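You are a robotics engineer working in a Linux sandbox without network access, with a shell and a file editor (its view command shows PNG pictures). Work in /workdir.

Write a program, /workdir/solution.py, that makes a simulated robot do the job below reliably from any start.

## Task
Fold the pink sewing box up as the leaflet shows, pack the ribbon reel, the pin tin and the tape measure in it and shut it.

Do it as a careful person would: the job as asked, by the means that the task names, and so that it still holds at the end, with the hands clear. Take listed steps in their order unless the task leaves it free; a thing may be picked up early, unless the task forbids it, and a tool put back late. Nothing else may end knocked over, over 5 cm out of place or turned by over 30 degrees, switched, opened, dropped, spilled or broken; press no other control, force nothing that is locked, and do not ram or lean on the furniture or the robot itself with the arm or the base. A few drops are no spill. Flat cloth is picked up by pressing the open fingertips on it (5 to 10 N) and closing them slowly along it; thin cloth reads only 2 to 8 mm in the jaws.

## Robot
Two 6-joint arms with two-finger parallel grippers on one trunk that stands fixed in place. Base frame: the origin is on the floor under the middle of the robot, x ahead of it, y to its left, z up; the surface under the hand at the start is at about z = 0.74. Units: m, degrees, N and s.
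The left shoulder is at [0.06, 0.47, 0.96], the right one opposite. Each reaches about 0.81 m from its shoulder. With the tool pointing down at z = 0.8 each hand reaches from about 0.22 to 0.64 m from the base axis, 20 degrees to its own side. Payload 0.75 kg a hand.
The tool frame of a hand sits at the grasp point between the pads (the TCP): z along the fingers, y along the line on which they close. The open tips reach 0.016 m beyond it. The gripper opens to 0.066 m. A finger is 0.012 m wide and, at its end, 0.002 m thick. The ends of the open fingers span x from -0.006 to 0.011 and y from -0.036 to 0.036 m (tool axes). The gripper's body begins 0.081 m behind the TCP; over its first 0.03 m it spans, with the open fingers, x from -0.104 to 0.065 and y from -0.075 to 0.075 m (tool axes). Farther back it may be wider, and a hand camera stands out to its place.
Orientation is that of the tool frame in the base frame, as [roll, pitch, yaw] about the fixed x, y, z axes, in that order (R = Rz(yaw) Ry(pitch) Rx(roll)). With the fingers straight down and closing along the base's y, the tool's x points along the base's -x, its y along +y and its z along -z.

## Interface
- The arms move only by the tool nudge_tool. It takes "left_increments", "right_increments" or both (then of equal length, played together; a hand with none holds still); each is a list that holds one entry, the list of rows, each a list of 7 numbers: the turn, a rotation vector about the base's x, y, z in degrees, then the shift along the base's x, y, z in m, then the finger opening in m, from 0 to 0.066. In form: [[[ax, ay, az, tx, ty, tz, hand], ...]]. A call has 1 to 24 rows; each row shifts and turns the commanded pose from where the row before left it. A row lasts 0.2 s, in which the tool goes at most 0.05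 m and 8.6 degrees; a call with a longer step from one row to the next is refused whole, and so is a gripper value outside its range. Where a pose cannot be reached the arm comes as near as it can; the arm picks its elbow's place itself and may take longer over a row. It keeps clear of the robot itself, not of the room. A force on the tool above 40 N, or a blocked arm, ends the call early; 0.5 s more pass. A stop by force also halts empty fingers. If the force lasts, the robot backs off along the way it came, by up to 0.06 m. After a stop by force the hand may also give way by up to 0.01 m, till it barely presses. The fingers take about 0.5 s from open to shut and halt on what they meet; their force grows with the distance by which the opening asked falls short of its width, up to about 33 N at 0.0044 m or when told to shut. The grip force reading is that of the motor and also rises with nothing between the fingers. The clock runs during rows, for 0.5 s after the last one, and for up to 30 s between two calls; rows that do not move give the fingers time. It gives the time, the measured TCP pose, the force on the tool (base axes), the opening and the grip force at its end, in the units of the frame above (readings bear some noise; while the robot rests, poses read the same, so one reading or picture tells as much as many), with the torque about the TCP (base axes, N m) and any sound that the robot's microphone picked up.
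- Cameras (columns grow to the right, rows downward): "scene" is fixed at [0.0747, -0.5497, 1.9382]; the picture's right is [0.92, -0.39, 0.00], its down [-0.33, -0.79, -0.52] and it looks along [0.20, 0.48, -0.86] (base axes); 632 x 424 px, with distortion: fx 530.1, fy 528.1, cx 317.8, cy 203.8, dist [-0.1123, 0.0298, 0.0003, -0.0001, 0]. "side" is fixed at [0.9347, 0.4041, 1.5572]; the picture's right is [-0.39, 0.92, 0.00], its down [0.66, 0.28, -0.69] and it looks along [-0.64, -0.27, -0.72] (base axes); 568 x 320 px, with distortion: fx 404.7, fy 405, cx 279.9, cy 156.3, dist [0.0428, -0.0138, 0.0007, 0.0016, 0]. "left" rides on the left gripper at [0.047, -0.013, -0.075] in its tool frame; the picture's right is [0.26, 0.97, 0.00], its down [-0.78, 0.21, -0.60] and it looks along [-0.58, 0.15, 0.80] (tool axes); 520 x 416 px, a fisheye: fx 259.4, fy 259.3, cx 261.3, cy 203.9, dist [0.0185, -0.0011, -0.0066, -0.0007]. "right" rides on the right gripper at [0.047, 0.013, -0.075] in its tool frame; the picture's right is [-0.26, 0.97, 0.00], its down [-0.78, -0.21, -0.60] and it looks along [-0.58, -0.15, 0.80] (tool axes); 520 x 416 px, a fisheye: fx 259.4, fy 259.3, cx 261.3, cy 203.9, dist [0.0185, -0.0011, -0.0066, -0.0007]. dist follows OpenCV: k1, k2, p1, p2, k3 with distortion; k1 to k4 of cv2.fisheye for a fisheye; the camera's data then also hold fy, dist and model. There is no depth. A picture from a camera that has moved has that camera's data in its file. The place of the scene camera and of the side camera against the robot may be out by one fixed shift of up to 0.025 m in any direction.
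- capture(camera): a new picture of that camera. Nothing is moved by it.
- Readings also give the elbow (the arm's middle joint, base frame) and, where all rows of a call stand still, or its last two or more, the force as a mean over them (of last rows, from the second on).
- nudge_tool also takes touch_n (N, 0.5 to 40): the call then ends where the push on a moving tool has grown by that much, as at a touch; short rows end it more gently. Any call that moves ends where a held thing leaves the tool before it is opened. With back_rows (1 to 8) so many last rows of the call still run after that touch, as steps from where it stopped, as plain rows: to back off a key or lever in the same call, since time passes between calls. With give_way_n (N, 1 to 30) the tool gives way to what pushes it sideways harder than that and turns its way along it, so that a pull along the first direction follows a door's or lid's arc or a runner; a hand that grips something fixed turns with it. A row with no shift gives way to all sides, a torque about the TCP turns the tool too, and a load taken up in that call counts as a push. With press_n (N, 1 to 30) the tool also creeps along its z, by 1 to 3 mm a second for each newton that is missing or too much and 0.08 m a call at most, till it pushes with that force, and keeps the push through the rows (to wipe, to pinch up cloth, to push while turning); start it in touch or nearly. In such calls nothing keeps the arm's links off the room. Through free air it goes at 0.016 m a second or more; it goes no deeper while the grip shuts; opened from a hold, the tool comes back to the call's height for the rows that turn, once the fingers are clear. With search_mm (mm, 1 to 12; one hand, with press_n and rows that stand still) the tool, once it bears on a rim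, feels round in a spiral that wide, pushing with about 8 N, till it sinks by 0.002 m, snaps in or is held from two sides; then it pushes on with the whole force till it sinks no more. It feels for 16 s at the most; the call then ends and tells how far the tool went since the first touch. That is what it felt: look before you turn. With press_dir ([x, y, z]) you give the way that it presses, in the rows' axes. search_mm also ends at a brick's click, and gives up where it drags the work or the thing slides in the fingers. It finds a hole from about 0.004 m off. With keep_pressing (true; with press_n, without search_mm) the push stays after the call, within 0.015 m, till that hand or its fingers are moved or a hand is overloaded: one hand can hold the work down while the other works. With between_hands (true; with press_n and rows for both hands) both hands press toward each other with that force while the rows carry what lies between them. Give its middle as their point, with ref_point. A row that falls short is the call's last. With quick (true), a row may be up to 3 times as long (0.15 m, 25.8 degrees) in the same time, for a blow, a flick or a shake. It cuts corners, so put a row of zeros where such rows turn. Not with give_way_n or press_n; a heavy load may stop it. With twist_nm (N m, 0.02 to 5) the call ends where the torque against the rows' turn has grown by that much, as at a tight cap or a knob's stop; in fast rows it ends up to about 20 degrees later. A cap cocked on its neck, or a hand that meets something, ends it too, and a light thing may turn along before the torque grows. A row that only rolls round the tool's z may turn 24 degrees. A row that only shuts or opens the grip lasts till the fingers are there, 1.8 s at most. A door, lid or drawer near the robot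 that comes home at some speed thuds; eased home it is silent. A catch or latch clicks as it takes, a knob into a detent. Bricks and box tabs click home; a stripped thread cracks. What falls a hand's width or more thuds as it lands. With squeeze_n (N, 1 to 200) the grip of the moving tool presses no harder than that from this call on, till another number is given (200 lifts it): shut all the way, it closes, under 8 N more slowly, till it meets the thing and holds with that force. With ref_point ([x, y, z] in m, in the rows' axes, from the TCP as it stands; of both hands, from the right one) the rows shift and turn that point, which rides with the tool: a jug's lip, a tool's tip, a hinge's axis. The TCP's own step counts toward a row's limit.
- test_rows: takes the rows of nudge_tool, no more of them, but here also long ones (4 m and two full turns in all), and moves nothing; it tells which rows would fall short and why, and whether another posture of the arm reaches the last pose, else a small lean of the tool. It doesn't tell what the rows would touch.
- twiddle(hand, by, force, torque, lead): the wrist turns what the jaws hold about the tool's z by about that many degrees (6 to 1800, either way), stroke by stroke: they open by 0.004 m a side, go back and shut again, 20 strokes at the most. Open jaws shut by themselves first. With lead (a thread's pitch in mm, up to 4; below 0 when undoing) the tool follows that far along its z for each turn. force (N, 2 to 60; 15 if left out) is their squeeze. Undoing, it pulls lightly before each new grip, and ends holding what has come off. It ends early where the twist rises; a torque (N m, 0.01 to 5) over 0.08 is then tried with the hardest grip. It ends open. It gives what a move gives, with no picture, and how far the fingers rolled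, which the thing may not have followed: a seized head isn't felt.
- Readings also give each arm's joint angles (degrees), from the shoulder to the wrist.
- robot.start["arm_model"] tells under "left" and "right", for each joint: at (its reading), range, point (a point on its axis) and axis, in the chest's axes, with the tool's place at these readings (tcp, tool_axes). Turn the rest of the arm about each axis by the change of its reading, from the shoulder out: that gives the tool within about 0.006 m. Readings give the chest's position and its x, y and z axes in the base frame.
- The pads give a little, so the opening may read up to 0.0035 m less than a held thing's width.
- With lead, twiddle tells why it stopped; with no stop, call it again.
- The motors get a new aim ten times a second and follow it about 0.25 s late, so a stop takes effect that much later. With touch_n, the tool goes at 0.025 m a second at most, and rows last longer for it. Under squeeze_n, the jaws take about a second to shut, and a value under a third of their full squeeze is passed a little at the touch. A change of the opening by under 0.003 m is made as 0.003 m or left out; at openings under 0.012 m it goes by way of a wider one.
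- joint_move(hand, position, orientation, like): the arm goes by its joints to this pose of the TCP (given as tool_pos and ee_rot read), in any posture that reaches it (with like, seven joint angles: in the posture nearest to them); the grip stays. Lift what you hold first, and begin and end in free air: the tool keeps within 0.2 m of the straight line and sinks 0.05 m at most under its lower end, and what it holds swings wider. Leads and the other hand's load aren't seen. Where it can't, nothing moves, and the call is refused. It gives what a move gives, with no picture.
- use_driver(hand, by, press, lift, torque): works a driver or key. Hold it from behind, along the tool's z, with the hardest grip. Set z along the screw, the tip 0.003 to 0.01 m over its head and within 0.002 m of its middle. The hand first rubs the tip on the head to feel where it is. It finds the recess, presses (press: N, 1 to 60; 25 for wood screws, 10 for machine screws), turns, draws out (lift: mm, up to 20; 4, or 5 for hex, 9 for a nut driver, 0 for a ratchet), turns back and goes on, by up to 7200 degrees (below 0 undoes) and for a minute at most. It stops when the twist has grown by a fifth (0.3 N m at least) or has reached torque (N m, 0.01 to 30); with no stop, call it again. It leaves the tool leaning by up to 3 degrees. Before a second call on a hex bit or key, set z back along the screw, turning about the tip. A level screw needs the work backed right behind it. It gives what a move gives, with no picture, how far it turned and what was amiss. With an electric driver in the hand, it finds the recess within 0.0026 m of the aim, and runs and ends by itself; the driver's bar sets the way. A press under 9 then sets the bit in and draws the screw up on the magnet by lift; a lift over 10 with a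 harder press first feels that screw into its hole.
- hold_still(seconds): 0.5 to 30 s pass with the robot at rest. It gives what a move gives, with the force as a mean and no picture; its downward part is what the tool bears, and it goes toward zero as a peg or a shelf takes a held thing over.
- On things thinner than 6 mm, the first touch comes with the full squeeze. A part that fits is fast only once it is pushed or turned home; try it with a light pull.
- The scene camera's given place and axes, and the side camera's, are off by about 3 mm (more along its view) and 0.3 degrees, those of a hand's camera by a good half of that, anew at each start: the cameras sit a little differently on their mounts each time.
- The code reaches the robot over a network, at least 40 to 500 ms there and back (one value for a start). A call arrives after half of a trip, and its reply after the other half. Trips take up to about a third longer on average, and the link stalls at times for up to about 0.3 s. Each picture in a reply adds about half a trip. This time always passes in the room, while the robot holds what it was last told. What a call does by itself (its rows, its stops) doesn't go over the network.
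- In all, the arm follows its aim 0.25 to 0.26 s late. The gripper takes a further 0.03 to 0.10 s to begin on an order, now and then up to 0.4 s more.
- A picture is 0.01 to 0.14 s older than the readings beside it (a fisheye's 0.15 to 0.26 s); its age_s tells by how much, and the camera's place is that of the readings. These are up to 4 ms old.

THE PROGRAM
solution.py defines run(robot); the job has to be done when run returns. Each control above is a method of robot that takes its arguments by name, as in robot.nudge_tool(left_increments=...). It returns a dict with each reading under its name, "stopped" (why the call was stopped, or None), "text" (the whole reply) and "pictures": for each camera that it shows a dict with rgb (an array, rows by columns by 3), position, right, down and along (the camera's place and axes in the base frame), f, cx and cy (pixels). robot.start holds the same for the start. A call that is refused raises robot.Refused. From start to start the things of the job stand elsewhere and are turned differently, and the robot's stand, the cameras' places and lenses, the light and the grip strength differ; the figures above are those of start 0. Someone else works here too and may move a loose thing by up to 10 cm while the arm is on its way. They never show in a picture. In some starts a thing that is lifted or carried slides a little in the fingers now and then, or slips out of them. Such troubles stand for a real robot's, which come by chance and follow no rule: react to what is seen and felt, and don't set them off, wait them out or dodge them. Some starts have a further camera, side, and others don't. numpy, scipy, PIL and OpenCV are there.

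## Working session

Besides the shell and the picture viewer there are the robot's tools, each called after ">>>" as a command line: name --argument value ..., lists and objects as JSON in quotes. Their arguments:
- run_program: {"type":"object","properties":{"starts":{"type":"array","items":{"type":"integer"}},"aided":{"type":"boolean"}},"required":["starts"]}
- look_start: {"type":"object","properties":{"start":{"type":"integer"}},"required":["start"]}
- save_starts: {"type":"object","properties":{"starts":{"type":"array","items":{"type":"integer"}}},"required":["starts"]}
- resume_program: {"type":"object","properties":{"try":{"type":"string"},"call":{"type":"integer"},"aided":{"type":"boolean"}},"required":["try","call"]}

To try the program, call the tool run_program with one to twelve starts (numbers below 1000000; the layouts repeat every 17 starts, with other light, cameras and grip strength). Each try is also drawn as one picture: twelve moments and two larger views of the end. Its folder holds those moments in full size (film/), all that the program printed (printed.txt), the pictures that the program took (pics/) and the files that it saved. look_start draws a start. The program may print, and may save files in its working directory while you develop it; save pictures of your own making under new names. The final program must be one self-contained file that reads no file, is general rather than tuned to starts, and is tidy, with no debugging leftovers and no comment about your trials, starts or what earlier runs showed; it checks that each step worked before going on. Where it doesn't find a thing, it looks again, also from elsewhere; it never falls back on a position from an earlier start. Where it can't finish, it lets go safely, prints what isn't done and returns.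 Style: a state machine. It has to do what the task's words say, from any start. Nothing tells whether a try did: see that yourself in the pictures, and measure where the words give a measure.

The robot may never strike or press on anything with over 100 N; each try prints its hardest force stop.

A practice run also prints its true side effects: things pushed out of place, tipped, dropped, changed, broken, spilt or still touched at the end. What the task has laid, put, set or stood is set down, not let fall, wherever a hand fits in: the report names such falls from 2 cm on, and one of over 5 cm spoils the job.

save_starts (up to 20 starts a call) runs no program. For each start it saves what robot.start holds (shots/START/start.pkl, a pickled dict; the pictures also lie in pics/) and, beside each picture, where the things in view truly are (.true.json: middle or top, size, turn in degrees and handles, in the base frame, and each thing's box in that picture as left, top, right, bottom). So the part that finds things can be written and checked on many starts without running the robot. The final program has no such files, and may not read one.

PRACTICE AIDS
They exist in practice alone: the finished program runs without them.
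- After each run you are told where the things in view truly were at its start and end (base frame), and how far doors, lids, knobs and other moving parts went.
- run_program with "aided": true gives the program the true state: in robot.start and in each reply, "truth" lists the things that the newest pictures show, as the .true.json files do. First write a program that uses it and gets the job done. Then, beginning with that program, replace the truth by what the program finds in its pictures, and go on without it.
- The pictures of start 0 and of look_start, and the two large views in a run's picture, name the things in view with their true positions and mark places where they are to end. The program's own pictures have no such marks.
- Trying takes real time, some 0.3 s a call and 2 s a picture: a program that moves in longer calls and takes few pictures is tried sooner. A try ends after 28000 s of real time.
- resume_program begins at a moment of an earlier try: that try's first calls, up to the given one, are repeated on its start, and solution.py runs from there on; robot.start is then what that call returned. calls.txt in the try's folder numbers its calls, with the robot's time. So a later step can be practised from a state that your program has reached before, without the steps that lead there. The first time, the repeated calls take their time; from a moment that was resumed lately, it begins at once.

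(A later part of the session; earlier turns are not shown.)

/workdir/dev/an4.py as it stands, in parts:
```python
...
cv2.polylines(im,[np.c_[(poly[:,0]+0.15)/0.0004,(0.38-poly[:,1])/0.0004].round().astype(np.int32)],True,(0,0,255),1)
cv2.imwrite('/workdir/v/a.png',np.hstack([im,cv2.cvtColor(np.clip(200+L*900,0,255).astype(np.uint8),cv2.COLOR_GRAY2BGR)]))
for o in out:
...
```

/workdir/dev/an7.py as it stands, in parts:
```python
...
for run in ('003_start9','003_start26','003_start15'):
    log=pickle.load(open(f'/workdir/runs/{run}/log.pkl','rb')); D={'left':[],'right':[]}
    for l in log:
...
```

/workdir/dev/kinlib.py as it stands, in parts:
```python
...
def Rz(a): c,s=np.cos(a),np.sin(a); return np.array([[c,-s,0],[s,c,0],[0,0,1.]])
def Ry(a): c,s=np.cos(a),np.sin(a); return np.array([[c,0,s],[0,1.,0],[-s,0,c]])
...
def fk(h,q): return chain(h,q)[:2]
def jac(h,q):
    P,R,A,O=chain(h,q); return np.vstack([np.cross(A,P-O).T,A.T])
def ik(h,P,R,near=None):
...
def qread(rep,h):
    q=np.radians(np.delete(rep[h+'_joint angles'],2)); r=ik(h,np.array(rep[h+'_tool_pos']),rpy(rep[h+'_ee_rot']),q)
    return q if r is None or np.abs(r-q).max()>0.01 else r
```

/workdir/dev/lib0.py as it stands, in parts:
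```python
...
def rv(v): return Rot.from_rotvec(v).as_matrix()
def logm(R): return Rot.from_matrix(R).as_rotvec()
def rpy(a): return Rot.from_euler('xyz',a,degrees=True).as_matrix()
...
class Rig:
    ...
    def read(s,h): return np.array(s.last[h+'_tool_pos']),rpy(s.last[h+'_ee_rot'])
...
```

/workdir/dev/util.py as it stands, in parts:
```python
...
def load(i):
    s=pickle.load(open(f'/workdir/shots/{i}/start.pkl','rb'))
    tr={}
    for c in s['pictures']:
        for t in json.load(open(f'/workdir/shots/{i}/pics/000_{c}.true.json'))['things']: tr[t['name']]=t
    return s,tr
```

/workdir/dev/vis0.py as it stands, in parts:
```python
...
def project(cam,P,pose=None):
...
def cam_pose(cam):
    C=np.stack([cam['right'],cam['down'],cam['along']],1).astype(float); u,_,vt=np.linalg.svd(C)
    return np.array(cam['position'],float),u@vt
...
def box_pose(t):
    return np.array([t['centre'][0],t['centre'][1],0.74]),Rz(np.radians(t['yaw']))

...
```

```bash
cd /workdir; cat > dev/ctl.py <<'E'
PLAY=np.radians([0.14,1.1,0.35,0.2,0.2,0.2])
STIFF=np.array([94.,91.,200.,60.,60.,40.])
TIP=np.array([0,0,0.016])
_out=open('out.txt','w')
def P_(*a):
    print(*a,file=_out); _out.flush()
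class Arm:
    def __init__(s,h,rep):
        s.h=h; s.off=np.zeros(6); s.q=qread(rep,h); s.cmd=fk(h,s.q); s.qc=s.q.copy(); s.s=np.zeros(6); s.b=np.zeros(6)
        s.qt=s.q.copy(); s.F=np.zeros(3); s.grip=float(np.clip(rep[h+'_opening'],0,0.066))
    def pose(s,q=None):
        p,R=fk(s.h,(s.q if q is None else q)+s.off); return p+R@TIP,R
    def goal(s): return s.pose(s.qt)
    def solve(s,p,R,near=None):
        q=ik(s.h,p-R@TIP,R,(s.qt if near is None else near)+s.off)
        if q is None: raise RuntimeError(f'{s.h} out of reach {p}')
        return q-s.off
    def plan(s,ways,step,turn):
        p,R=s.goal(); F=s.F; qt=s.qt; st=s.s.copy(); qm=s.q.copy() if not F.any() else s.qt.copy(); cp,cR=s.cmd; g=s.grip; out=[]
        for w in ways:
            p2=w.get('p',p); R2=w.get('R',R); F2=np.asarray(w.get('F',F),float); g0=g; g=w.get('g',g); a=logm(R2@R.T)
            n=max(1,w.get('n',1),int(np.ceil(max(np.linalg.norm(p2-p)/w.get('step',step),np.degrees(np.linalg.norm(a))/turn)-1e-6)))
            for k in range(1,n+1):
                t=k/n; qt=s.solve(p+t*(p2-p),rv(t*a)@R,qt); Fk=F+t*(F2-F)
                d=qt-qm; dead=np.radians(0.04); mv=np.abs(d)>dead; st=np.where(mv,np.sign(d),st); qm=np.where(mv,qt,qm)
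                qc=qt+PLAY*st+s.b+jac(s.h,qt)[:3].T@Fk/STIFF; np_,nR=fk(s.h,qc)
                dp=np_-cp; da=np.degrees(logm(nR@cR.T)); m=int(np.ceil(max(np.linalg.norm(dp)/0.049,np.linalg.norm(da)/8.5,1e-9)))
                for i in range(m): out.append(([float(x) for x in (*(da/m),*(dp/m),g0+(g-g0)*t)],qt,st,Fk,qc,(np_,nR)))
                cp,cR=np_,nR
            p,R,F=p2,R2,F2
        return out
class Rig:
    def __init__(s,robot):
        s.r=robot; s.last=robot.start; s.log=[]; s.truth={}; s.note(robot.start)
        s.arm={h:Arm(h,s.last) for h in ('left','right')}
    def note(s,rep):
        for t in rep.get('truth',[]) or []: s.truth[t['name']]=t
    def move(s,left=None,right=None,step=0.025,turn=6,still=0,**kw):
        pl={h:s.arm[h].plan(w,step,turn) for h,w in (('left',left),('right',right)) if w}
        n=max(len(r) for r in pl.values())+still
        for r in pl.values(): r+=[([0.]*6+[r[-1][0][6]],*r[-1][1:])]*(n-len(r))
        for i in range(0,n,24):
            rep=s.r.nudge_tool(**{h+'_increments':[[x[0] for x in r[i:i+24]]] for h,r in pl.items()},**kw)
            s.last=rep; s.note(rep)
            for h,r in pl.items():
                a=s.arm[h]; row,a.qt,a.s,a.F,a.qc,a.cmd=r[i:i+24][-1]; a.grip=row[6]
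            for h,a in s.arm.items(): a.q=qread(rep,h)
            tail=rep['text'].split('chest axes')[1].split('\n',1)[1:]
            if tail: P_('   TEXT',tail)
            if rep['stopped']: break
        return rep
    def learn(s,h):
        a=s.arm[h]; a.b=a.qc-a.q-PLAY*a.s; a.qt=a.qt.copy()
    def go(s,left=None,right=None,**kw):
        s.move(left,right,still=1,**kw); hs=[h for h,w in (('left',left),('right',right)) if w]
        for it in range(2):
            bad=[]
            for h in hs:
                s.learn(h); a=s.arm[h]
                if np.linalg.norm(a.pose()[0]-a.goal()[0])>0.0012: bad.append(h)
            if not bad: break
            s.move(**{h:[{}] for h in bad},still=1)
    def show(s,tag,hands=('left','right')):
        for h in hands:
            a=s.arm[h]; p,R=a.pose(); c,C=a.goal(); B=s.B
            P_(f"{tag} t={s.last['time_s']} {h[0]} p",np.round(B.T@(p-s.c)*1000,1),'err',np.round(B.T@(p-c)*1000,1),np.round(np.degrees(logm(R@C.T)),1),'F',np.round(B.T@s.last[h+'_wrist_force'],1),'q',np.degrees(a.q).round().astype(int),'o',s.last[h+'_opening'])
    def snap(s,cam,tag=''):
        rep=s.r.capture(camera=cam); s.note(rep)
        s.log.append(dict(tag=tag,cam=cam,pic=rep['pictures'][cam],last={k:v for k,v in s.last.items() if k not in('pictures','arm_model')},truth=rep.get('truth'),off={h:a.off for h,a in s.arm.items()}))
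        return rep
    def save(s): pickle.dump(s.log,open('log.pkl','wb'))
    def angles(s,tag=''):
        b=s.truth['pink sewing box']
        P_('  ',tag,{''.join(w[0] for w in n[16:].split())+('d' if n.endswith('lid') else ''):round(t['now']) for n,t in s.truth.items() if 'now' in t and abs(t['now'])>0.5},b['centre'],b['yaw'],b['tilt'])
    def boxframe(s): s.c,s.B=box_pose(s.truth['pink sewing box'])
    def W(s,u,v,z): return s.c+s.B@np.array([u,v,z])/1000
    def O(s,tilt,az,roll):
        """fingers lean `tilt` from straight down with the wrist toward azimuth az; roll 0: closing along v, fisheye on the -u side"""
        az=np.radians(az)
        return s.B@rv(np.radians(tilt)*np.array([-np.sin(az),np.cos(az),0]))@Rz(np.radians(roll))@np.diag([-1.,1,-1])
OFF9={'left':np.radians([-0.07,-0.34,0.16,0.93,-0.6,1.8]),'right':np.radians([0.27,-0.58,0.86,-1.54,-0.9,2.34])}
E
cat > dev/e3.py <<'E'
def run(robot):
    g=Rig(robot); g.boxframe(); W,O=g.W,g.O
    for h in OFF9: g.arm[h].off=OFF9[h]
    try:
        g.go(left=[dict(p=W(30,110,160),R=O(15,90,0))],right=[dict(p=W(30,-130,230),R=O(60,-90,-70))]); g.show('a'); g.snap('right','a')
        g.go(left=[dict(R=O(15,90,-90))]); g.show('b'); g.snap('right','b')
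        g.go(left=[dict(g=0,n=3)]); g.snap('right','c'); g.snap('left','c')
        g.go(left=[dict(p=W(0,60,30),R=O(30,90,0))],right=[dict(p=W(0,-215,30),R=O(35,-90,0),g=0)]); g.show('d')
        for z in (20,15,10,8,6,4,2,0,-2,-4):
            g.move(left=[dict(p=W(0,60,z))],right=[dict(p=W(0,-215,z))],still=2); g.show(f'z{z}')
        g.move(left=[dict(p=W(0,60,3))],right=[dict(p=W(0,-215,0))],still=2)
        for f in (3,6,9,12,6):
            g.move(left=[dict(F=[0,0,-f])],right=[dict(F=[0,0,-f if f!=6 else -2])],still=3); g.show(f'f{f}')
        g.snap('left','e'); g.snap('right','e'); g.snap('scene'); g.angles()
        for v in (-210,-205,-200,-195,-190):
            g.move(right=[dict(p=W(0,v,0))],still=2); g.show(f'v{v}',['right']); g.angles()
        g.snap('right','f')
        for v,z in ((-190,5),(-188,10),(-185,15),(-180,20),(-175,30)):
            g.move(right=[dict(p=W(0,v,z),F=[0,0,0])],still=2); g.show(f'v{v}',['right']); g.snap('side'); g.angles()
        g.snap('right','g')
    finally: g.save()
E
cat > mk.sh <<'E'
#!/bin/bash
cd /workdir/dev; cat lib0.py kinlib.py vis0.py ctl.py $@ > ../solution.py
E
chmod +x mk.sh; ./mk.sh e3.py
```

```text
(no output)
```

>>> run_program --starts '[9]' --aided true

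```text
start 9: the program ran to its end; ended at 52 s after 50 calls; force stops 1, the hardest at 40 N; side effects: sewing box is still touched; picture: runs/004_start9/film.png
truly, at the start (base frame, m): pink sewing box middle [0.355, 0.049, 0.741], turned -3.0 degrees; ribbon reel middle [0.357, -0.297, 0.753], turned 52.0 degrees; pink sewing box inside top [0.355, 0.051, 0.743], turned -3.0 degrees; pin tin middle [0.432, -0.336, 0.753], turned 66.0 degrees; tape measure middle [0.508, -0.373, 0.753], turned 72.0 degrees; notions tray middle [0.432, -0.336, 0.744], turned 62.0 degrees; pink sewing box left side middle [0.239, 0.055, 0.741], turned to 0.0 degrees (shut 90.0, open 0.0); pink sewing box left front ear middle [0.232, -0.067, 0.741], turned to -0.0 degrees (shut 90.0, open 0.0); pink sewing box front wall middle [0.348, -0.072, 0.741], turned to -0.0 degrees (shut 90.0, open 0.0); pink sewing box wall top middle [0.347, -0.1, 0.741], turned to -0.0 degrees (shut 90.0, open 0.0); pink sewing box inner wall middle [0.346, -0.127, 0.741], turned to 0.0 degrees (shut 90.0, open 0.0); pink sewing box left back ear middle [0.245, 0.176, 0.741], turned to 0.0 degrees (shut 90.0, open 0.0); pink sewing box back wall middle [0.361, 0.17, 0.741], turned to -0.0 degrees (shut 90.0, open 0.0); pink sewing box right side middle [0.471, 0.043, 0.741], turned to 0.0 degrees (shut 90.0, open 0.0); pink sewing box right front ear middle [0.464, -0.079, 0.741], turned to -0.0 degrees (shut 90.0, open 0.0); pink sewing box right back ear middle [0.476, 0.164, 0.741], turned to 0.0 degrees (shut 90.0, open 0.0)
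truly, at the end (base frame, m): pink sewing box middle [0.357, 0.059, 0.741], turned -3.0 degrees; ribbon reel middle [0.357, -0.297, 0.753], turned 52.0 degrees; pink sewing box inside top [0.357, 0.06, 0.743], turned -3.0 degrees; pin tin middle [0.432, -0.336, 0.753], turned 66.0 degrees; tape measure middle [0.508, -0.373, 0.753], turned 72.0 degrees; pink sewing box inner wall middle [0.349, -0.118, 0.742], turned to -0.0 degrees (shut 90.0, open 0.0); pink sewing box wall top middle [0.35, -0.09, 0.742], turned to -0.0 degrees (shut 90.0, open 0.0); pink sewing box back wall middle [0.363, 0.18, 0.741], turned to -0.0 degrees (shut 90.0, open 0.0); pink sewing box front wall middle [0.351, -0.063, 0.742], turned to 0.0 degrees (shut 90.0, open 0.0); pink sewing box left side middle [0.241, 0.064, 0.742], turned to 0.0 degrees (shut 90.0, open 0.0); pink sewing box left back ear middle [0.248, 0.185, 0.742], turned to 0.0 degrees (shut 90.0, open 0.0); pink sewing box right side middle [0.473, 0.053, 0.742], turned to 0.0 degrees (shut 90.0, open 0.0); pink sewing box right back ear middle [0.479, 0.173, 0.742], turned to 0.0 degrees (shut 90.0, open 0.0); pink sewing box left front ear middle [0.235, -0.058, 0.742], turned to 0.0 degrees (shut 90.0, open 0.0); pink sewing box right front ear middle [0.467, -0.07, 0.742], turned to 0.0 degrees (shut 90.0, open 0.0); pink sewing box lid middle [0.369, 0.295, 0.741], turned to 0.0 degrees (shut 90.0, open 0.0)
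truly, parts that move: pink sewing box left side turns from 90 (shut) to 0 (open) degrees: 0 at the start, 0 to 0 on the way, 0 at the end; pink sewing box left front ear turns from 90 (shut) to 0 (open) degrees: -0 at the start, -0 to -0 on the way, 0 at the end; pink sewing box front wall turns from 90 (shut) to 0 (open) degrees: -0 at the start, -0 to -0 on the way, 0 at the end; pink sewing box wall top turns from 90 (shut) to 0 (open) degrees: -0 at the start, -0 to -0 on the way, -0 at the end; pink sewing box inner wall turns from 90 (shut) to 0 (open) degrees: 0 at the start, 0 to 0 on the way, -0 at the end; pink sewing box left back ear turns from 90 (shut) to 0 (open) degrees: 0 at the start, 0 to 0 on the way, 0 at the end; pink sewing box back wall turns from 90 (shut) to 0 (open) degrees: -0 at the start, -0 to -0 on the way, -0 at the end; pink sewing box right side turns from 90 (shut) to 0 (open) degrees: 0 at the start, 0 to 0 on the way, 0 at the end
```

```bash
cd /workdir; cat > last.sh <<'E'
#!/bin/bash
ls -d /workdir/runs/* | sort | tail -1
E
chmod +x last.sh; cat > sheet.py <<'E'
import sys,pickle,cv2,numpy as np,glob
run=sorted(glob.glob('/workdir/runs/*'+(sys.argv[1] if sys.argv[1]!='-' else '')+'*'))[-1]; log=pickle.load(open(run+'/log.pkl','rb'))
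sel=eval(sys.argv[2]) if len(sys.argv)>2 else range(len(log)); n=int(sys.argv[3]) if len(sys.argv)>3 else 3
ims=[]
for i in sel:
    if i>=len(log): continue
    l=log[i]; im=np.zeros((424,632,3),np.uint8); a=l['pic']['rgb']; im[:a.shape[0],:a.shape[1]]=(255*(a/255.)**0.8).astype(np.uint8); cv2.putText(im,f"{i} {l['cam']} {l['tag']}",(5,20),0,0.6,(255,255,0),2); ims.append(im)
while len(ims)%n: ims.append(ims[0]*0)
cv2.imwrite('/workdir/v/a.png',np.vstack([np.hstack(ims[i:i+n]) for i in range(0,len(ims),n)])[...,::-1])
E
cat $(./last.sh)/out.txt; python3 sheet.py - "[0,1,2,3,4,5,7,12,13]"
```

```text
a t=6.1 l p [ 30.3 109.7 159.5] err [ 0.3 -0.3 -0.5] [ 0.1 -0.   0.3] F [-8.8  6.4 -2. ] q [38 18 96 13 59 27] o 0.066
a t=6.1 r p [  29.9 -131.5  229.1] err [-0.1 -1.5 -0.9] [ 0.  -0.   0.3] F [0.8 1.3 3.4] q [ 33  12 111  80  47  49] o 0.066
b t=11.9 l p [ 29.6 109.2 159.7] err [-0.4 -0.8 -0.3] [0.1 0.1 0.1] F [-5.3  4.4 -5.4] q [ 38  18  96  13  59 -64] o 0.066
b t=11.9 r p [  29.9 -131.5  229. ] err [-0.1 -1.5 -1. ] [-0.   0.   0.4] F [0.4 2.6 3. ] q [ 33  12 111  80  47  49] o 0.066
d t=20.0 l p [-0.1 58.6 30.4] err [-0.1 -1.4  0.4] [-0.3 -0.1 -0.5] F [ 7.6 -6.4 -6.5] q [ 40  31 109  51  32  -9] o 0.0
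d t=20.0 r p [   0.9 -215.1   30. ] err [ 0.9 -0.1 -0. ] [-0.1 -0.1 -0.1] F [3.3 1.2 4. ] q [ 33  26 124  77  29 -34] o 0.0
z20 t=21.2 l p [-1.  61.  19.7] err [-1.   1.  -0.3] [-0.1  0.2 -0.2] F [0.5 0.6 4. ] q [ 40  32 110  52  31 -11] o 0.0
z20 t=21.2 r p [  -0.7 -215.2   19.2] err [-0.7 -0.2 -0.8] [0.1 0.2 0.1] F [-5.4 -2.7  5. ] q [ 33  28 124  81  29 -38] o 0.0
z15 t=22.4 l p [-0.4 60.7 14.2] err [-0.4  0.7 -0.8] [-0.3 -0.1 -0.2] F [-6.1  3.9  4.6] q [ 40  33 110  54  30 -13] o 0.0
z15 t=22.4 r p [  -1.6 -215.4   13.3] err [-1.6 -0.4 -1.7] [0.  0.4 0. ] F [-5.9 -5.2  5.4] q [ 33  29 124  82  29 -40] o 0.0
z10 t=23.5 l p [-0.9 60.7  9.7] err [-0.9  0.7 -0.3] [-0.1  0.1  0.1] F [-6.1  5.7  4.8] q [ 40  34 110  55  30 -13] o 0.0
z10 t=23.5 r p [  -1.8 -215.5    8.4] err [-1.8 -0.5 -1.6] [0.  0.4 0. ] F [-6.2 -5.1  5.9] q [ 33  29 124  83  29 -41] o 0.0
z8 t=24.7 l p [-0.8 60.3  6.5] err [-0.8  0.3 -1.5] [-0.  -0.  -0.2] F [-6.7  5.1  3.9] q [ 40  34 110  55  30 -13] o 0.0
z8 t=24.7 r p [  -1.8 -215.4    6.5] err [-1.8 -0.4 -1.5] [0.  0.4 0.1] F [-5.9 -5.5  6.1] q [ 33  30 124  84  29 -42] o 0.0
z6 t=25.9 l p [-1.5 59.9  4.9] err [-1.5 -0.1 -1.1] [-0.1  0.2 -0.3] F [-6.2  4.4  4.9] q [ 40  35 109  55  30 -14] o 0.0
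z6 t=25.9 r p [  -1.7 -215.5    4. ] err [-1.7 -0.5 -2. ] [0.1 0.5 0.1] F [-6.  -5.3  5.7] q [ 33  30 124  85  29 -43] o 0.0
z4 t=27.1 l p [-1.4 59.6  4.2] err [-1.4 -0.4  0.2] [-0.3  0.1 -0.3] F [-7.7  5.9  7.1] q [ 40  35 109  56  30 -15] o 0.0
z4 t=27.1 r p [  -2.1 -215.6    2.6] err [-2.1 -0.6 -1.4] [0.  0.5 0.1] F [-6.1 -5.6  5.5] q [ 33  30 124  85  29 -43] o 0.0
z2 t=28.2 l p [-0.9 59.   4. ] err [-0.9 -1.   2. ] [-0.5  0.1 -0.2] F [-6.   6.2  9. ] q [ 40  35 109  57  30 -15] o 0.0
z2 t=28.2 r p [  -2.  -215.5    2.5] err [-2.  -0.5  0.5] [0.1 0.3 0.3] F [-8.3 -6.8 10.9] q [ 33  31 124  85  29 -44] o 0.0
z0 t=29.4 l p [-0.6 58.7  3.9] err [-0.6 -1.3  3.9] [-0.6  0.  -0.2] F [-8.6  6.4 11.8] q [ 40  35 109  57  29 -15] o 0.0
z0 t=29.4 r p [  -1.9 -215.5    2.4] err [-1.9 -0.5  2.4] [0.1 0.2 0.4] F [-10.8  -9.   15.2] q [ 33  31 124  85  29 -44] o 0.0
z-2 t=30.6 l p [ 0.2 58.2  3.9] err [ 0.2 -1.8  5.9] [-0.8 -0.1 -0.2] F [-7.7  7.7 13.3] q [ 40  35 109  57  29 -16] o 0.0
z-2 t=30.6 r p [  -0.7 -214.2    2.5] err [-0.7  0.8  4.5] [ 0.6 -0.3  0.5] F [ -8.7 -14.1  19.5] q [ 33  31 124  87  29 -46] o 0.0
z-4 t=31.7 l p [ 0.9 57.6  3.8] err [ 0.9 -2.4  7.8] [-1.  -0.2 -0.2] F [-8.2  8.4 15.5] q [ 40  35 109  58  29 -16] o 0.0
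z-4 t=31.7 r p [  -0.5 -214.     2.4] err [-0.5  1.   6.4] [ 0.6 -0.5  0.7] F [-11.1 -17.2  26.1] q [ 33  31 124  87  29 -46] o 0.0
f3 t=34.3 l p [ 0.7 58.7  4.2] err [ 0.7 -1.3  1.2] [-0.3 -0.2 -0.3] F [ 6.9 -5.2 -1.8] q [ 40  35 109  56  29 -15] o 0.0
f3 t=34.3 r p [  -0.7 -214.2    2.5] err [-0.7  0.8  2.5] [ 0.5 -0.1  0.4] F [-9.3 -6.9 20. ] q [ 33  31 124  87  29 -45] o 0.0
f6 t=35.6 l p [ 0.9 59.   4.1] err [ 0.9 -1.   1.1] [-0.4 -0.3 -0. ] F [ 8.3 -6.1  4.6] q [ 40  35 109  57  29 -15] o 0.0
f6 t=35.6 r p [  -0.6 -214.     2.5] err [-0.6  1.   2.5] [ 0.5 -0.1  0.3] F [-8.1 -8.9 20.8] q [ 33  31 124  87  29 -45] o 0.0
f9 t=37.0 l p [ 0.7 59.2  4. ] err [ 0.7 -0.8  1. ] [-0.4 -0.2  0.2] F [ 4.7 -5.7  9.2] q [ 40  35 109  57  29 -15] o 0.0
f9 t=37.0 r p [  -0.6 -214.2    2.3] err [-0.6  0.8  2.3] [ 0.6 -0.1  0.2] F [-10.3  -6.   33.1] q [ 33  31 124  87  29 -46] o 0.0
f12 t=38.4 l p [ 0.1 59.8  4. ] err [ 0.1 -0.2  1. ] [-0.2 -0.   0.4] F [ 1.5 -3.3 16.2] q [ 40  35 110  56  29 -14] o 0.0
f12 t=38.4 r p [  -0.7 -214.     2.4] err [-0.7  1.   2.4] [ 0.7 -0.1  0.2] F [-9.3 -7.  37.6] q [ 33  31 124  87  29 -46] o 0.0
   TEXT ['stops so far: 1, the hardest at 40 N\nstopped in row 2 (right hand): the force on the tool passed its limit at 40 N (the readings are from after the stop); the commanded pose is now the measured one']
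f6 t=39.2 l p [ 0.2 59.3  4.3] err [ 0.2 -0.7  1.3] [-0.4 -0.2  0.2] F [ 3.7 -0.5  1.8] q [ 40  35 110  57  29 -15] o 0.0
f6 t=39.2 r p [  -0.7 -214.1    2.5] err [-0.7  0.9  2.5] [ 0.7 -0.   0.2] F [-0.6 -5.   7.3] q [ 33  31 124  87  29 -46] o 0.0
    {} [0.356, 0.048, 0.741] -3.0 0
   TEXT ['stops so far: 1, the hardest at 40 N']
v-210 t=40.7 r p [  -0.6 -213.1    3.1] err [-0.6 -3.1  3.1] [ 0.8  0.2 -0.2] F [ -6.3 -12.9  11.7] q [ 33  31 124  87  29 -45] o 0.0
    {} [0.356, 0.048, 0.741] -3.0 0
   TEXT ['stops so far: 1, the hardest at 40 N']
v-205 t=41.9 r p [  -0.5 -212.7    3.3] err [-0.5 -7.7  3.3] [ 0.6  0.2 -0.3] F [-11.6 -24.   20.2] q [ 33  31 124  87  29 -45] o 0.0006
    {} [0.356, 0.048, 0.741] -3.0 0
   TEXT ['stops so far: 1, the hardest at 40 N']
v-200 t=43.0 r p [  -0.2 -202.1    4.5] err [-0.2 -2.1  4.5] [ 0.7 -0.5 -0. ] F [-4.4 -9.5  7.1] q [ 34  31 122  87  28 -44] o 0.0
    {} [0.357, 0.049, 0.741] -3.0 0
   TEXT ['stops so far: 1, the hardest at 40 N']
v-195 t=44.2 r p [   0.8 -198.3    4.7] err [ 0.8 -3.3  4.7] [ 0.7 -0.5 -0.3] F [ -5.3 -10.1   7.3] q [ 35  31 122  87  28 -43] o 0.0006
    {} [0.357, 0.052, 0.741] -3.0 0
   TEXT ['stops so far: 1, the hardest at 40 N']
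v-190 t=45.4 r p [  -0.  -192.6    4.9] err [-0.  -2.6  4.9] [ 0.7 -0.4 -0.2] F [-5.6 -9.8  5.6] q [ 36  31 121  87  28 -42] o 0.0006
    {} [0.358, 0.058, 0.741] -3.0 0
   TEXT ['stops so far: 1, the hardest at 40 N']
v-190 t=46.7 r p [  -1.9 -187.9   14.8] err [-1.9  2.1  9.8] [ 1.2 -0.5  0.2] F [ 1.   1.2 -6.6] q [ 36  30 121  85  28 -39] o 0.0
    {} [0.357, 0.059, 0.741] -3.0 0
   TEXT ['stops so far: 1, the hardest at 40 N']
v-188 t=48.0 r p [  -0.  -186.9   16. ] err [-0.   1.1  6. ] [ 1.  -0.4  0.2] F [-4.1 -4.5  1.3] q [ 36  30 120  83  28 -38] o 0.0
    {} [0.357, 0.059, 0.741] -3.0 0
   TEXT ['stops so far: 1, the hardest at 40 N']
v-185 t=49.2 r p [  -2.  -185.4   16.2] err [-2.  -0.4  1.2] [0.7 0.1 0.3] F [-3.6 -3.3 -1.3] q [ 37  30 120  82  28 -36] o 0.0
    {} [0.357, 0.059, 0.741] -3.0 0
   TEXT ['stops so far: 1, the hardest at 40 N']
v-180 t=50.5 r p [   2.  -176.9   29.9] err [2.  3.1 9.9] [ 0.9 -0.8  0.1] F [-0.5 -2.  -7.2] q [ 37  28 119  78  28 -31] o 0.0
    {} [0.357, 0.059, 0.741] -3.0 0
   TEXT ['stops so far: 1, the hardest at 40 N']
v-175 t=51.9 r p [   1.8 -172.4   38.9] err [1.8 2.6 8.9] [ 1.  -1.   0.1] F [-1.3 -1.5 -6.5] q [ 38  27 119  76  28 -28] o 0.0
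    {} [0.357, 0.059, 0.741] -3.0 0
```

View /workdir/v/a.png

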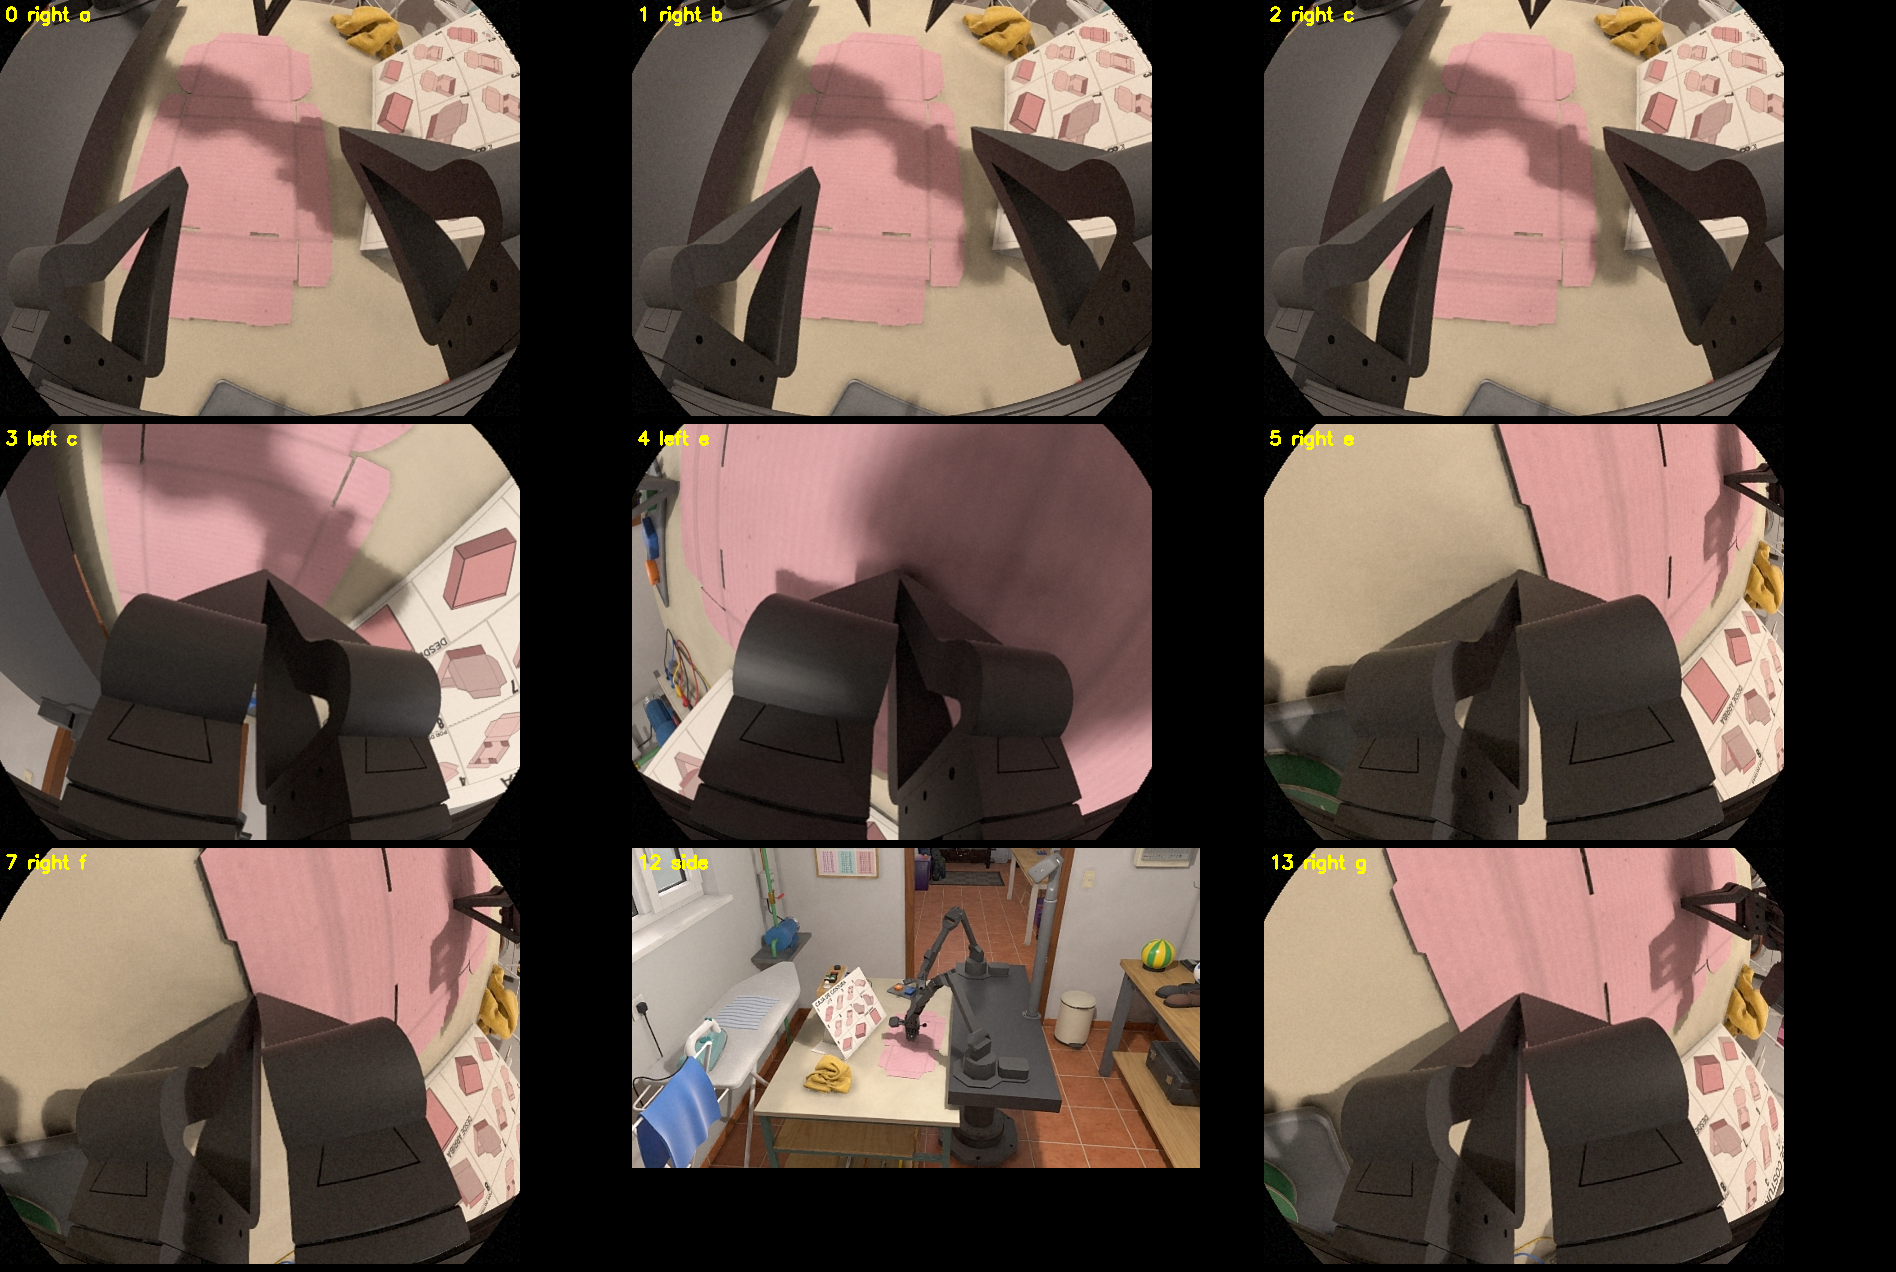

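```bash
cd /workdir; python3 - <<'E'
import pickle,cv2,numpy as np
log=pickle.load(open('runs/002_start9/log.pkl','rb'))
def z(im): 
    a=(255*(im/255.)**0.5).astype(np.uint8)[110:416,40:480]; a=cv2.resize(a,None,fx=2.25,fy=2.25,interpolation=cv2.INTER_CUBIC)
    for x in range(50,480,50): cv2.line(a,(int((x-40+.5)*2.25),0),(int((x-40+.5)*2.25),8),(0,0,255),1); cv2.putText(a,str(x),(int((x-40)*2.25),20),0,0.4,(0,0,255),1)
    for y in range(150,416,50): cv2.line(a,(0,int((y-110+.5)*2.25)),(8,int((y-110+.5)*2.25)),(0,0,255),1); cv2.putText(a,str(y),(10,int((y-110)*2.25)),0,0.4,(0,0,255),1)
    return a
cv2.imwrite('v/a.png',np.hstack([z(log[5]['pic']['rgb']),z(log[6]['pic']['rgb'])])[...,::-1])
E
```

```text
(no output)
```

View /workdir/v/a.png

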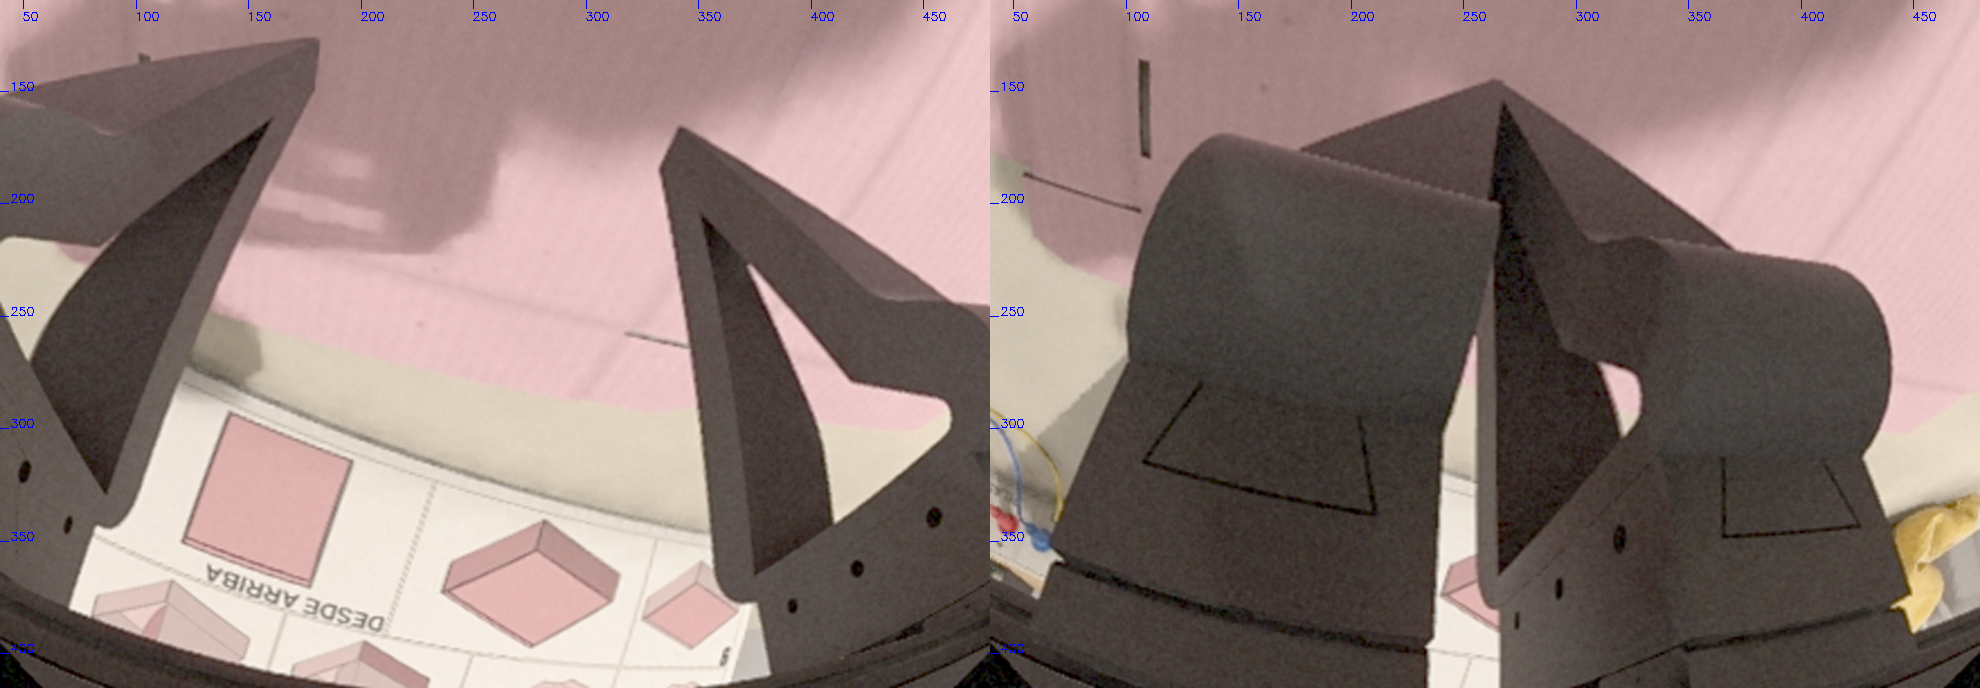

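```bash
cd /workdir; cat > dev/an8.py <<'E'
for f in ('lib0','kinlib','vis0'): exec(open(f'/workdir/dev/{f}.py').read())
from scipy.optimize import least_squares
np.set_printoptions(precision=1,suppress=True)
log=pickle.load(open('/workdir/runs/002_start9/log.pkl','rb')); l=log[5]; cam=l['pic']
p,R=np.array(l['last']['left_tool_pos']),rpy(l['last']['left_ee_rot']); o,C=cam_pose(cam); o=R.T@(o-p); C=R.T@C; print(o*1000,(C*1000).round())
px=lambda X,Y:np.array([X/2.25+39.5,Y/2.25+109.5])
def tri(name,a,b,d):
    r=least_squares(lambda x:np.r_[project(cam,x[None]/1000+[0,d,0],(o,C))[0]-px(*a),project(cam,x[None]/1000,(o,C))[0]-px(*b)],[0,0,0.]); print(name,r.x,r.fun)
tri('tipB',(682,126),(507,80),0.033); tri('tipA',(318,39),(504,80),-0.033); tri('knee',(877,298),(600,240),0.033); tri('hole',(935,517),(630,540),0.033)
tri('win1',(702,212),(513,103),0.033); tri('win2',(755,572),(510,574),0.033); tri('win3',(850,380),(572,347),0.033)
def ray_plane(X,Y,ax,val):
    def f(x):
        v=np.insert(x,ax,val); return project(cam,v[None]/1000,(o,C))[0]-px(X,Y)
    return np.insert(least_squares(f,[0,0.]).x,ax,val)
for n,a in dict(tipn=(682,126),tipf=(660,170),mid=(690,380),root=(720,590),knee=(877,298)).items(): print('inner',n,ray_plane(*a,1,34.))
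for n,a in dict(tipn=(318,39),tipf=(314,88),mid=(215,290),root=(125,515),knee=(122,135)).items(): print('innerA',n,ray_plane(*a,1,-34.))
k=tri
# outer edge of the near face, seen open and shut
def f(x):
    out=[]
    for (X,Y),d,t,sg in (((950,300),33,x[2],1),((745,247),0,x[3],1),((20,93),33,x[4],-1),((312,149),0,x[5],-1)):
        v=np.array([6+x[0]*t,sg*(1+d+x[1]*t),16-t]); out+=list(project(cam,v[None]/1000,(o,C))[0]-px(X,Y))
    return out
r=least_squares(f,[0.2,0.4,30,30,30,30]); print(r.x.round(2).tolist(),r.fun)
E
python3 dev/an8.py
```

```text
[ 46.3 -12.7 -74.7] [[ 258. -775. -576.]
 [ 966.  207.  154.]
 [  -0. -597.  803.]]
tipB [ 8.2 -1.1 16.6] [-0.1  0.2  0.  -0.2]
tipA [ 7.1 -1.4 18.6] [-0.  0.  0. -0.]
knee [ 18.9   3.3 -37.3] [ 0. -0. -0.  0.]
hole [ 12.3   5.3 -60.3] [ 0.1  0.4  0.  -0.3]
win1 [ 8.2 -1.5 -1.8] [  3.6 -13.4  -2.9  12.2]
win2 [-16.5   5.3 -53.3] [ 0.   0.1  0.  -0.1]
win3 [ 10.6   3.3 -42. ] [-0.   0.5  0.1 -0.4]
inner tipn [ 6.5 34.  21. ]
inner tipf [-4.2 34.  21.4]
inner mid [-14.7  34.  -22.3]
inner root [-19.   34.  -54.6]
inner knee [ 20.2  34.  -39.1]
innerA tipn [  7.8 -34.   17.1]
innerA tipf [ -2.4 -34.   18.6]
innerA mid [ -7.2 -34.  -28.2]
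innerA root [ -8.6 -34.  -57.7]
innerA knee [ 23.4 -34.  -43.2]
[0.23, 0.48, 48.21, 45.52, 46.39, 45.49] [-0.3  0.5  0.4 -0.6 -0.  -0.   0.1  0.2]
```

```bash
cd /workdir; python3 - <<'E'
s=open('dev/ctl.py').read()
s=s.replace("STIFF=np.array([94.,91.,200.,60.,60.,40.])","STIFF=np.array([94.,265.,227.,60.,60.,40.])")
s=s.replace("""            if tail: P_('   TEXT',tail)
            if rep['stopped']: break""","""            tail=[t for t in (tail[0].split('\\n') if tail else []) if not t.startswith('stops so far')]
            if tail: P_('   TEXT',tail)
            if rep['stopped']:
                for h in pl: s.arm[h].resync()
                break""")
s=s.replace("""    def goal(s): return s.pose(s.qt)""","""    def goal(s): return s.pose(s.qt)
    def resync(s): s.cmd=fk(s.h,s.q); s.qc=s.q.copy(); s.qt=s.q.copy(); s.s=np.zeros(6); s.b=np.zeros(6); s.F=np.zeros(3)""")
s+='''
def at(p,R,y=0,x=0): return dict(p=p-R@np.array([x,y,0])/1000,R=R)
'''
open('dev/ctl.py','w').write(s)
E
cat > dev/e4.py <<'E'
def run(robot):
    g=Rig(robot); g.boxframe(); W,O=g.W,g.O; B=g.B
    for h in OFF9: g.arm[h].off=OFF9[h]
    def side(sg,lean,top):
        R=B@Ry(np.radians(sg*lean))@B.T@O(30,-90,90)
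        y=33*np.sign((R[:,1]@B[:,0])*sg)
        x=6*np.sign(-R[2,0])
        def f(u,z,**k): return dict(at(W(sg*u,-40,z),R,y,x),**k)
        g.go(right=[f(152,70,g=0.066),f(152,12)]); g.show('pre',['right'])
        g.move(right=[f(152,-1,step=0.004)],still=2); g.show('down',['right'])
        g.move(right=[f(138,-1,step=0.004)],still=2); g.show('in',['right']); g.angles(); g.snap('right','in')
        for th,r in [(10,46.5),(20,46),(35,45),(50,40),(70,35),(90,35)]+[(t,35) for t in top]:
            a=np.radians(th); g.move(right=[f(91.5+r*np.cos(a)+1.5*np.sin(a),r*np.sin(a),step=0.004)],still=1); g.show(f'th{th}',['right']); g.angles()
            if th in (20,70): g.snap('right',f'th{th}')
            if th>=90:
                g.move(right=[f(135,35,step=0.01)],still=3); g.angles('released'); g.snap('right',f'rel{th}')
        g.move(right=[f(140,90)])
    try:
        g.go(left=[dict(p=W(0,70,100),R=O(35,90,0),g=0),dict(p=W(0,70,12))]); g.move(left=[dict(p=W(0,70,3),step=0.004),dict(F=[0,0,-10],n=2)],still=2); g.show('hold',['left'])
        side(1,15,(110,130,150))
        side(-1,15,(135,))
        g.snap('scene'); robot.hold_still(seconds=10); g.snap('side'); g.angles('later')
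    finally: g.save()
E
./mk.sh e4.py
```

```text
(no output)
```

>>> run_program --starts '[9]' --aided true

```text
start 9: the program ran to its end; ended at 88 s after 53 calls; force stops 0; side effects: sewing box is still touched; picture: runs/005_start9/film.png
truly, at the start (base frame, m): pink sewing box middle [0.355, 0.049, 0.741], turned -3.0 degrees; ribbon reel middle [0.357, -0.297, 0.753], turned 52.0 degrees; pink sewing box inside top [0.355, 0.051, 0.743], turned -3.0 degrees; pin tin middle [0.432, -0.336, 0.753], turned 66.0 degrees; tape measure middle [0.508, -0.373, 0.753], turned 72.0 degrees; notions tray middle [0.432, -0.336, 0.744], turned 62.0 degrees; pink sewing box left side middle [0.239, 0.055, 0.741], turned to 0.0 degrees (shut 90.0, open 0.0); pink sewing box left front ear middle [0.232, -0.067, 0.741], turned to -0.0 degrees (shut 90.0, open 0.0); pink sewing box front wall middle [0.348, -0.072, 0.741], turned to -0.0 degrees (shut 90.0, open 0.0); pink sewing box wall top middle [0.347, -0.1, 0.741], turned to -0.0 degrees (shut 90.0, open 0.0); pink sewing box inner wall middle [0.346, -0.127, 0.741], turned to 0.0 degrees (shut 90.0, open 0.0); pink sewing box left back ear middle [0.245, 0.176, 0.741], turned to 0.0 degrees (shut 90.0, open 0.0); pink sewing box back wall middle [0.361, 0.17, 0.741], turned to -0.0 degrees (shut 90.0, open 0.0); pink sewing box right side middle [0.471, 0.043, 0.741], turned to 0.0 degrees (shut 90.0, open 0.0); pink sewing box right front ear middle [0.464, -0.079, 0.741], turned to -0.0 degrees (shut 90.0, open 0.0); pink sewing box right back ear middle [0.476, 0.164, 0.741], turned to 0.0 degrees (shut 90.0, open 0.0)
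truly, at the end (base frame, m): pink sewing box middle [0.353, 0.047, 0.741], turned -4.0 degrees; ribbon reel middle [0.357, -0.297, 0.753], turned 52.0 degrees; pink sewing box inside top [0.353, 0.049, 0.743], turned -4.0 degrees; pin tin middle [0.432, -0.336, 0.753], turned 66.0 degrees; tape measure middle [0.508, -0.373, 0.753], turned 72.0 degrees; pink sewing box back wall middle [0.362, 0.168, 0.741], turned to 0.0 degrees (shut 90.0, open 0.0); pink sewing box left back ear middle [0.247, 0.176, 0.742], turned to 0.0 degrees (shut 90.0, open 0.0); pink sewing box right back ear middle [0.478, 0.158, 0.742], turned to 0.0 degrees (shut 90.0, open 0.0); pink sewing box left side middle [0.237, 0.056, 0.742], turned to 0.0 degrees (shut 90.0, open 0.0); pink sewing box right side middle [0.469, 0.038, 0.742], turned to 0.3 degrees (shut 90.0, open 0.0); pink sewing box lid middle [0.371, 0.283, 0.741], turned to -0.0 degrees (shut 90.0, open 0.0); pink sewing box left lid wing middle [0.266, 0.295, 0.742], turned to 0.0 degrees (shut 90.0, open 0.0); pink sewing box right lid wing middle [0.478, 0.279, 0.742], turned to 0.0 degrees (shut 90.0, open 0.0); pink sewing box front wall middle [0.344, -0.074, 0.741], turned to -0.0 degrees (shut 90.0, open 0.0); pink sewing box wall top middle [0.342, -0.102, 0.741], turned to -0.0 degrees (shut 90.0, open 0.0); pink sewing box left front ear middle [0.228, -0.066, 0.742], turned to 0.0 degrees (shut 90.0, open 0.0)
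truly, parts that move: pink sewing box left side turns from 90 (shut) to 0 (open) degrees: 0 at the start, 0 to 0 on the way, 0 at the end; pink sewing box left front ear turns from 90 (shut) to 0 (open) degrees: -0 at the start, -0 to -0 on the way, 0 at the end; pink sewing box front wall turns from 90 (shut) to 0 (open) degrees: -0 at the start, -0 to -0 on the way, -0 at the end; pink sewing box wall top turns from 90 (shut) to 0 (open) degrees: -0 at the start, -0 to -0 on the way, -0 at the end; pink sewing box inner wall turns from 90 (shut) to 0 (open) degrees: 0 at the start, 0 to 0 on the way, -0 at the end; pink sewing box left back ear turns from 90 (shut) to 0 (open) degrees: 0 at the start, 0 to 0 on the way, 0 at the end; pink sewing box back wall turns from 90 (shut) to 0 (open) degrees: -0 at the start, -0 to -0 on the way, 0 at the end; pink sewing box right side turns from 90 (shut) to 0 (open) degrees: 0 at the start, 0 to 2.9 on the way, 0.3 at the end
```

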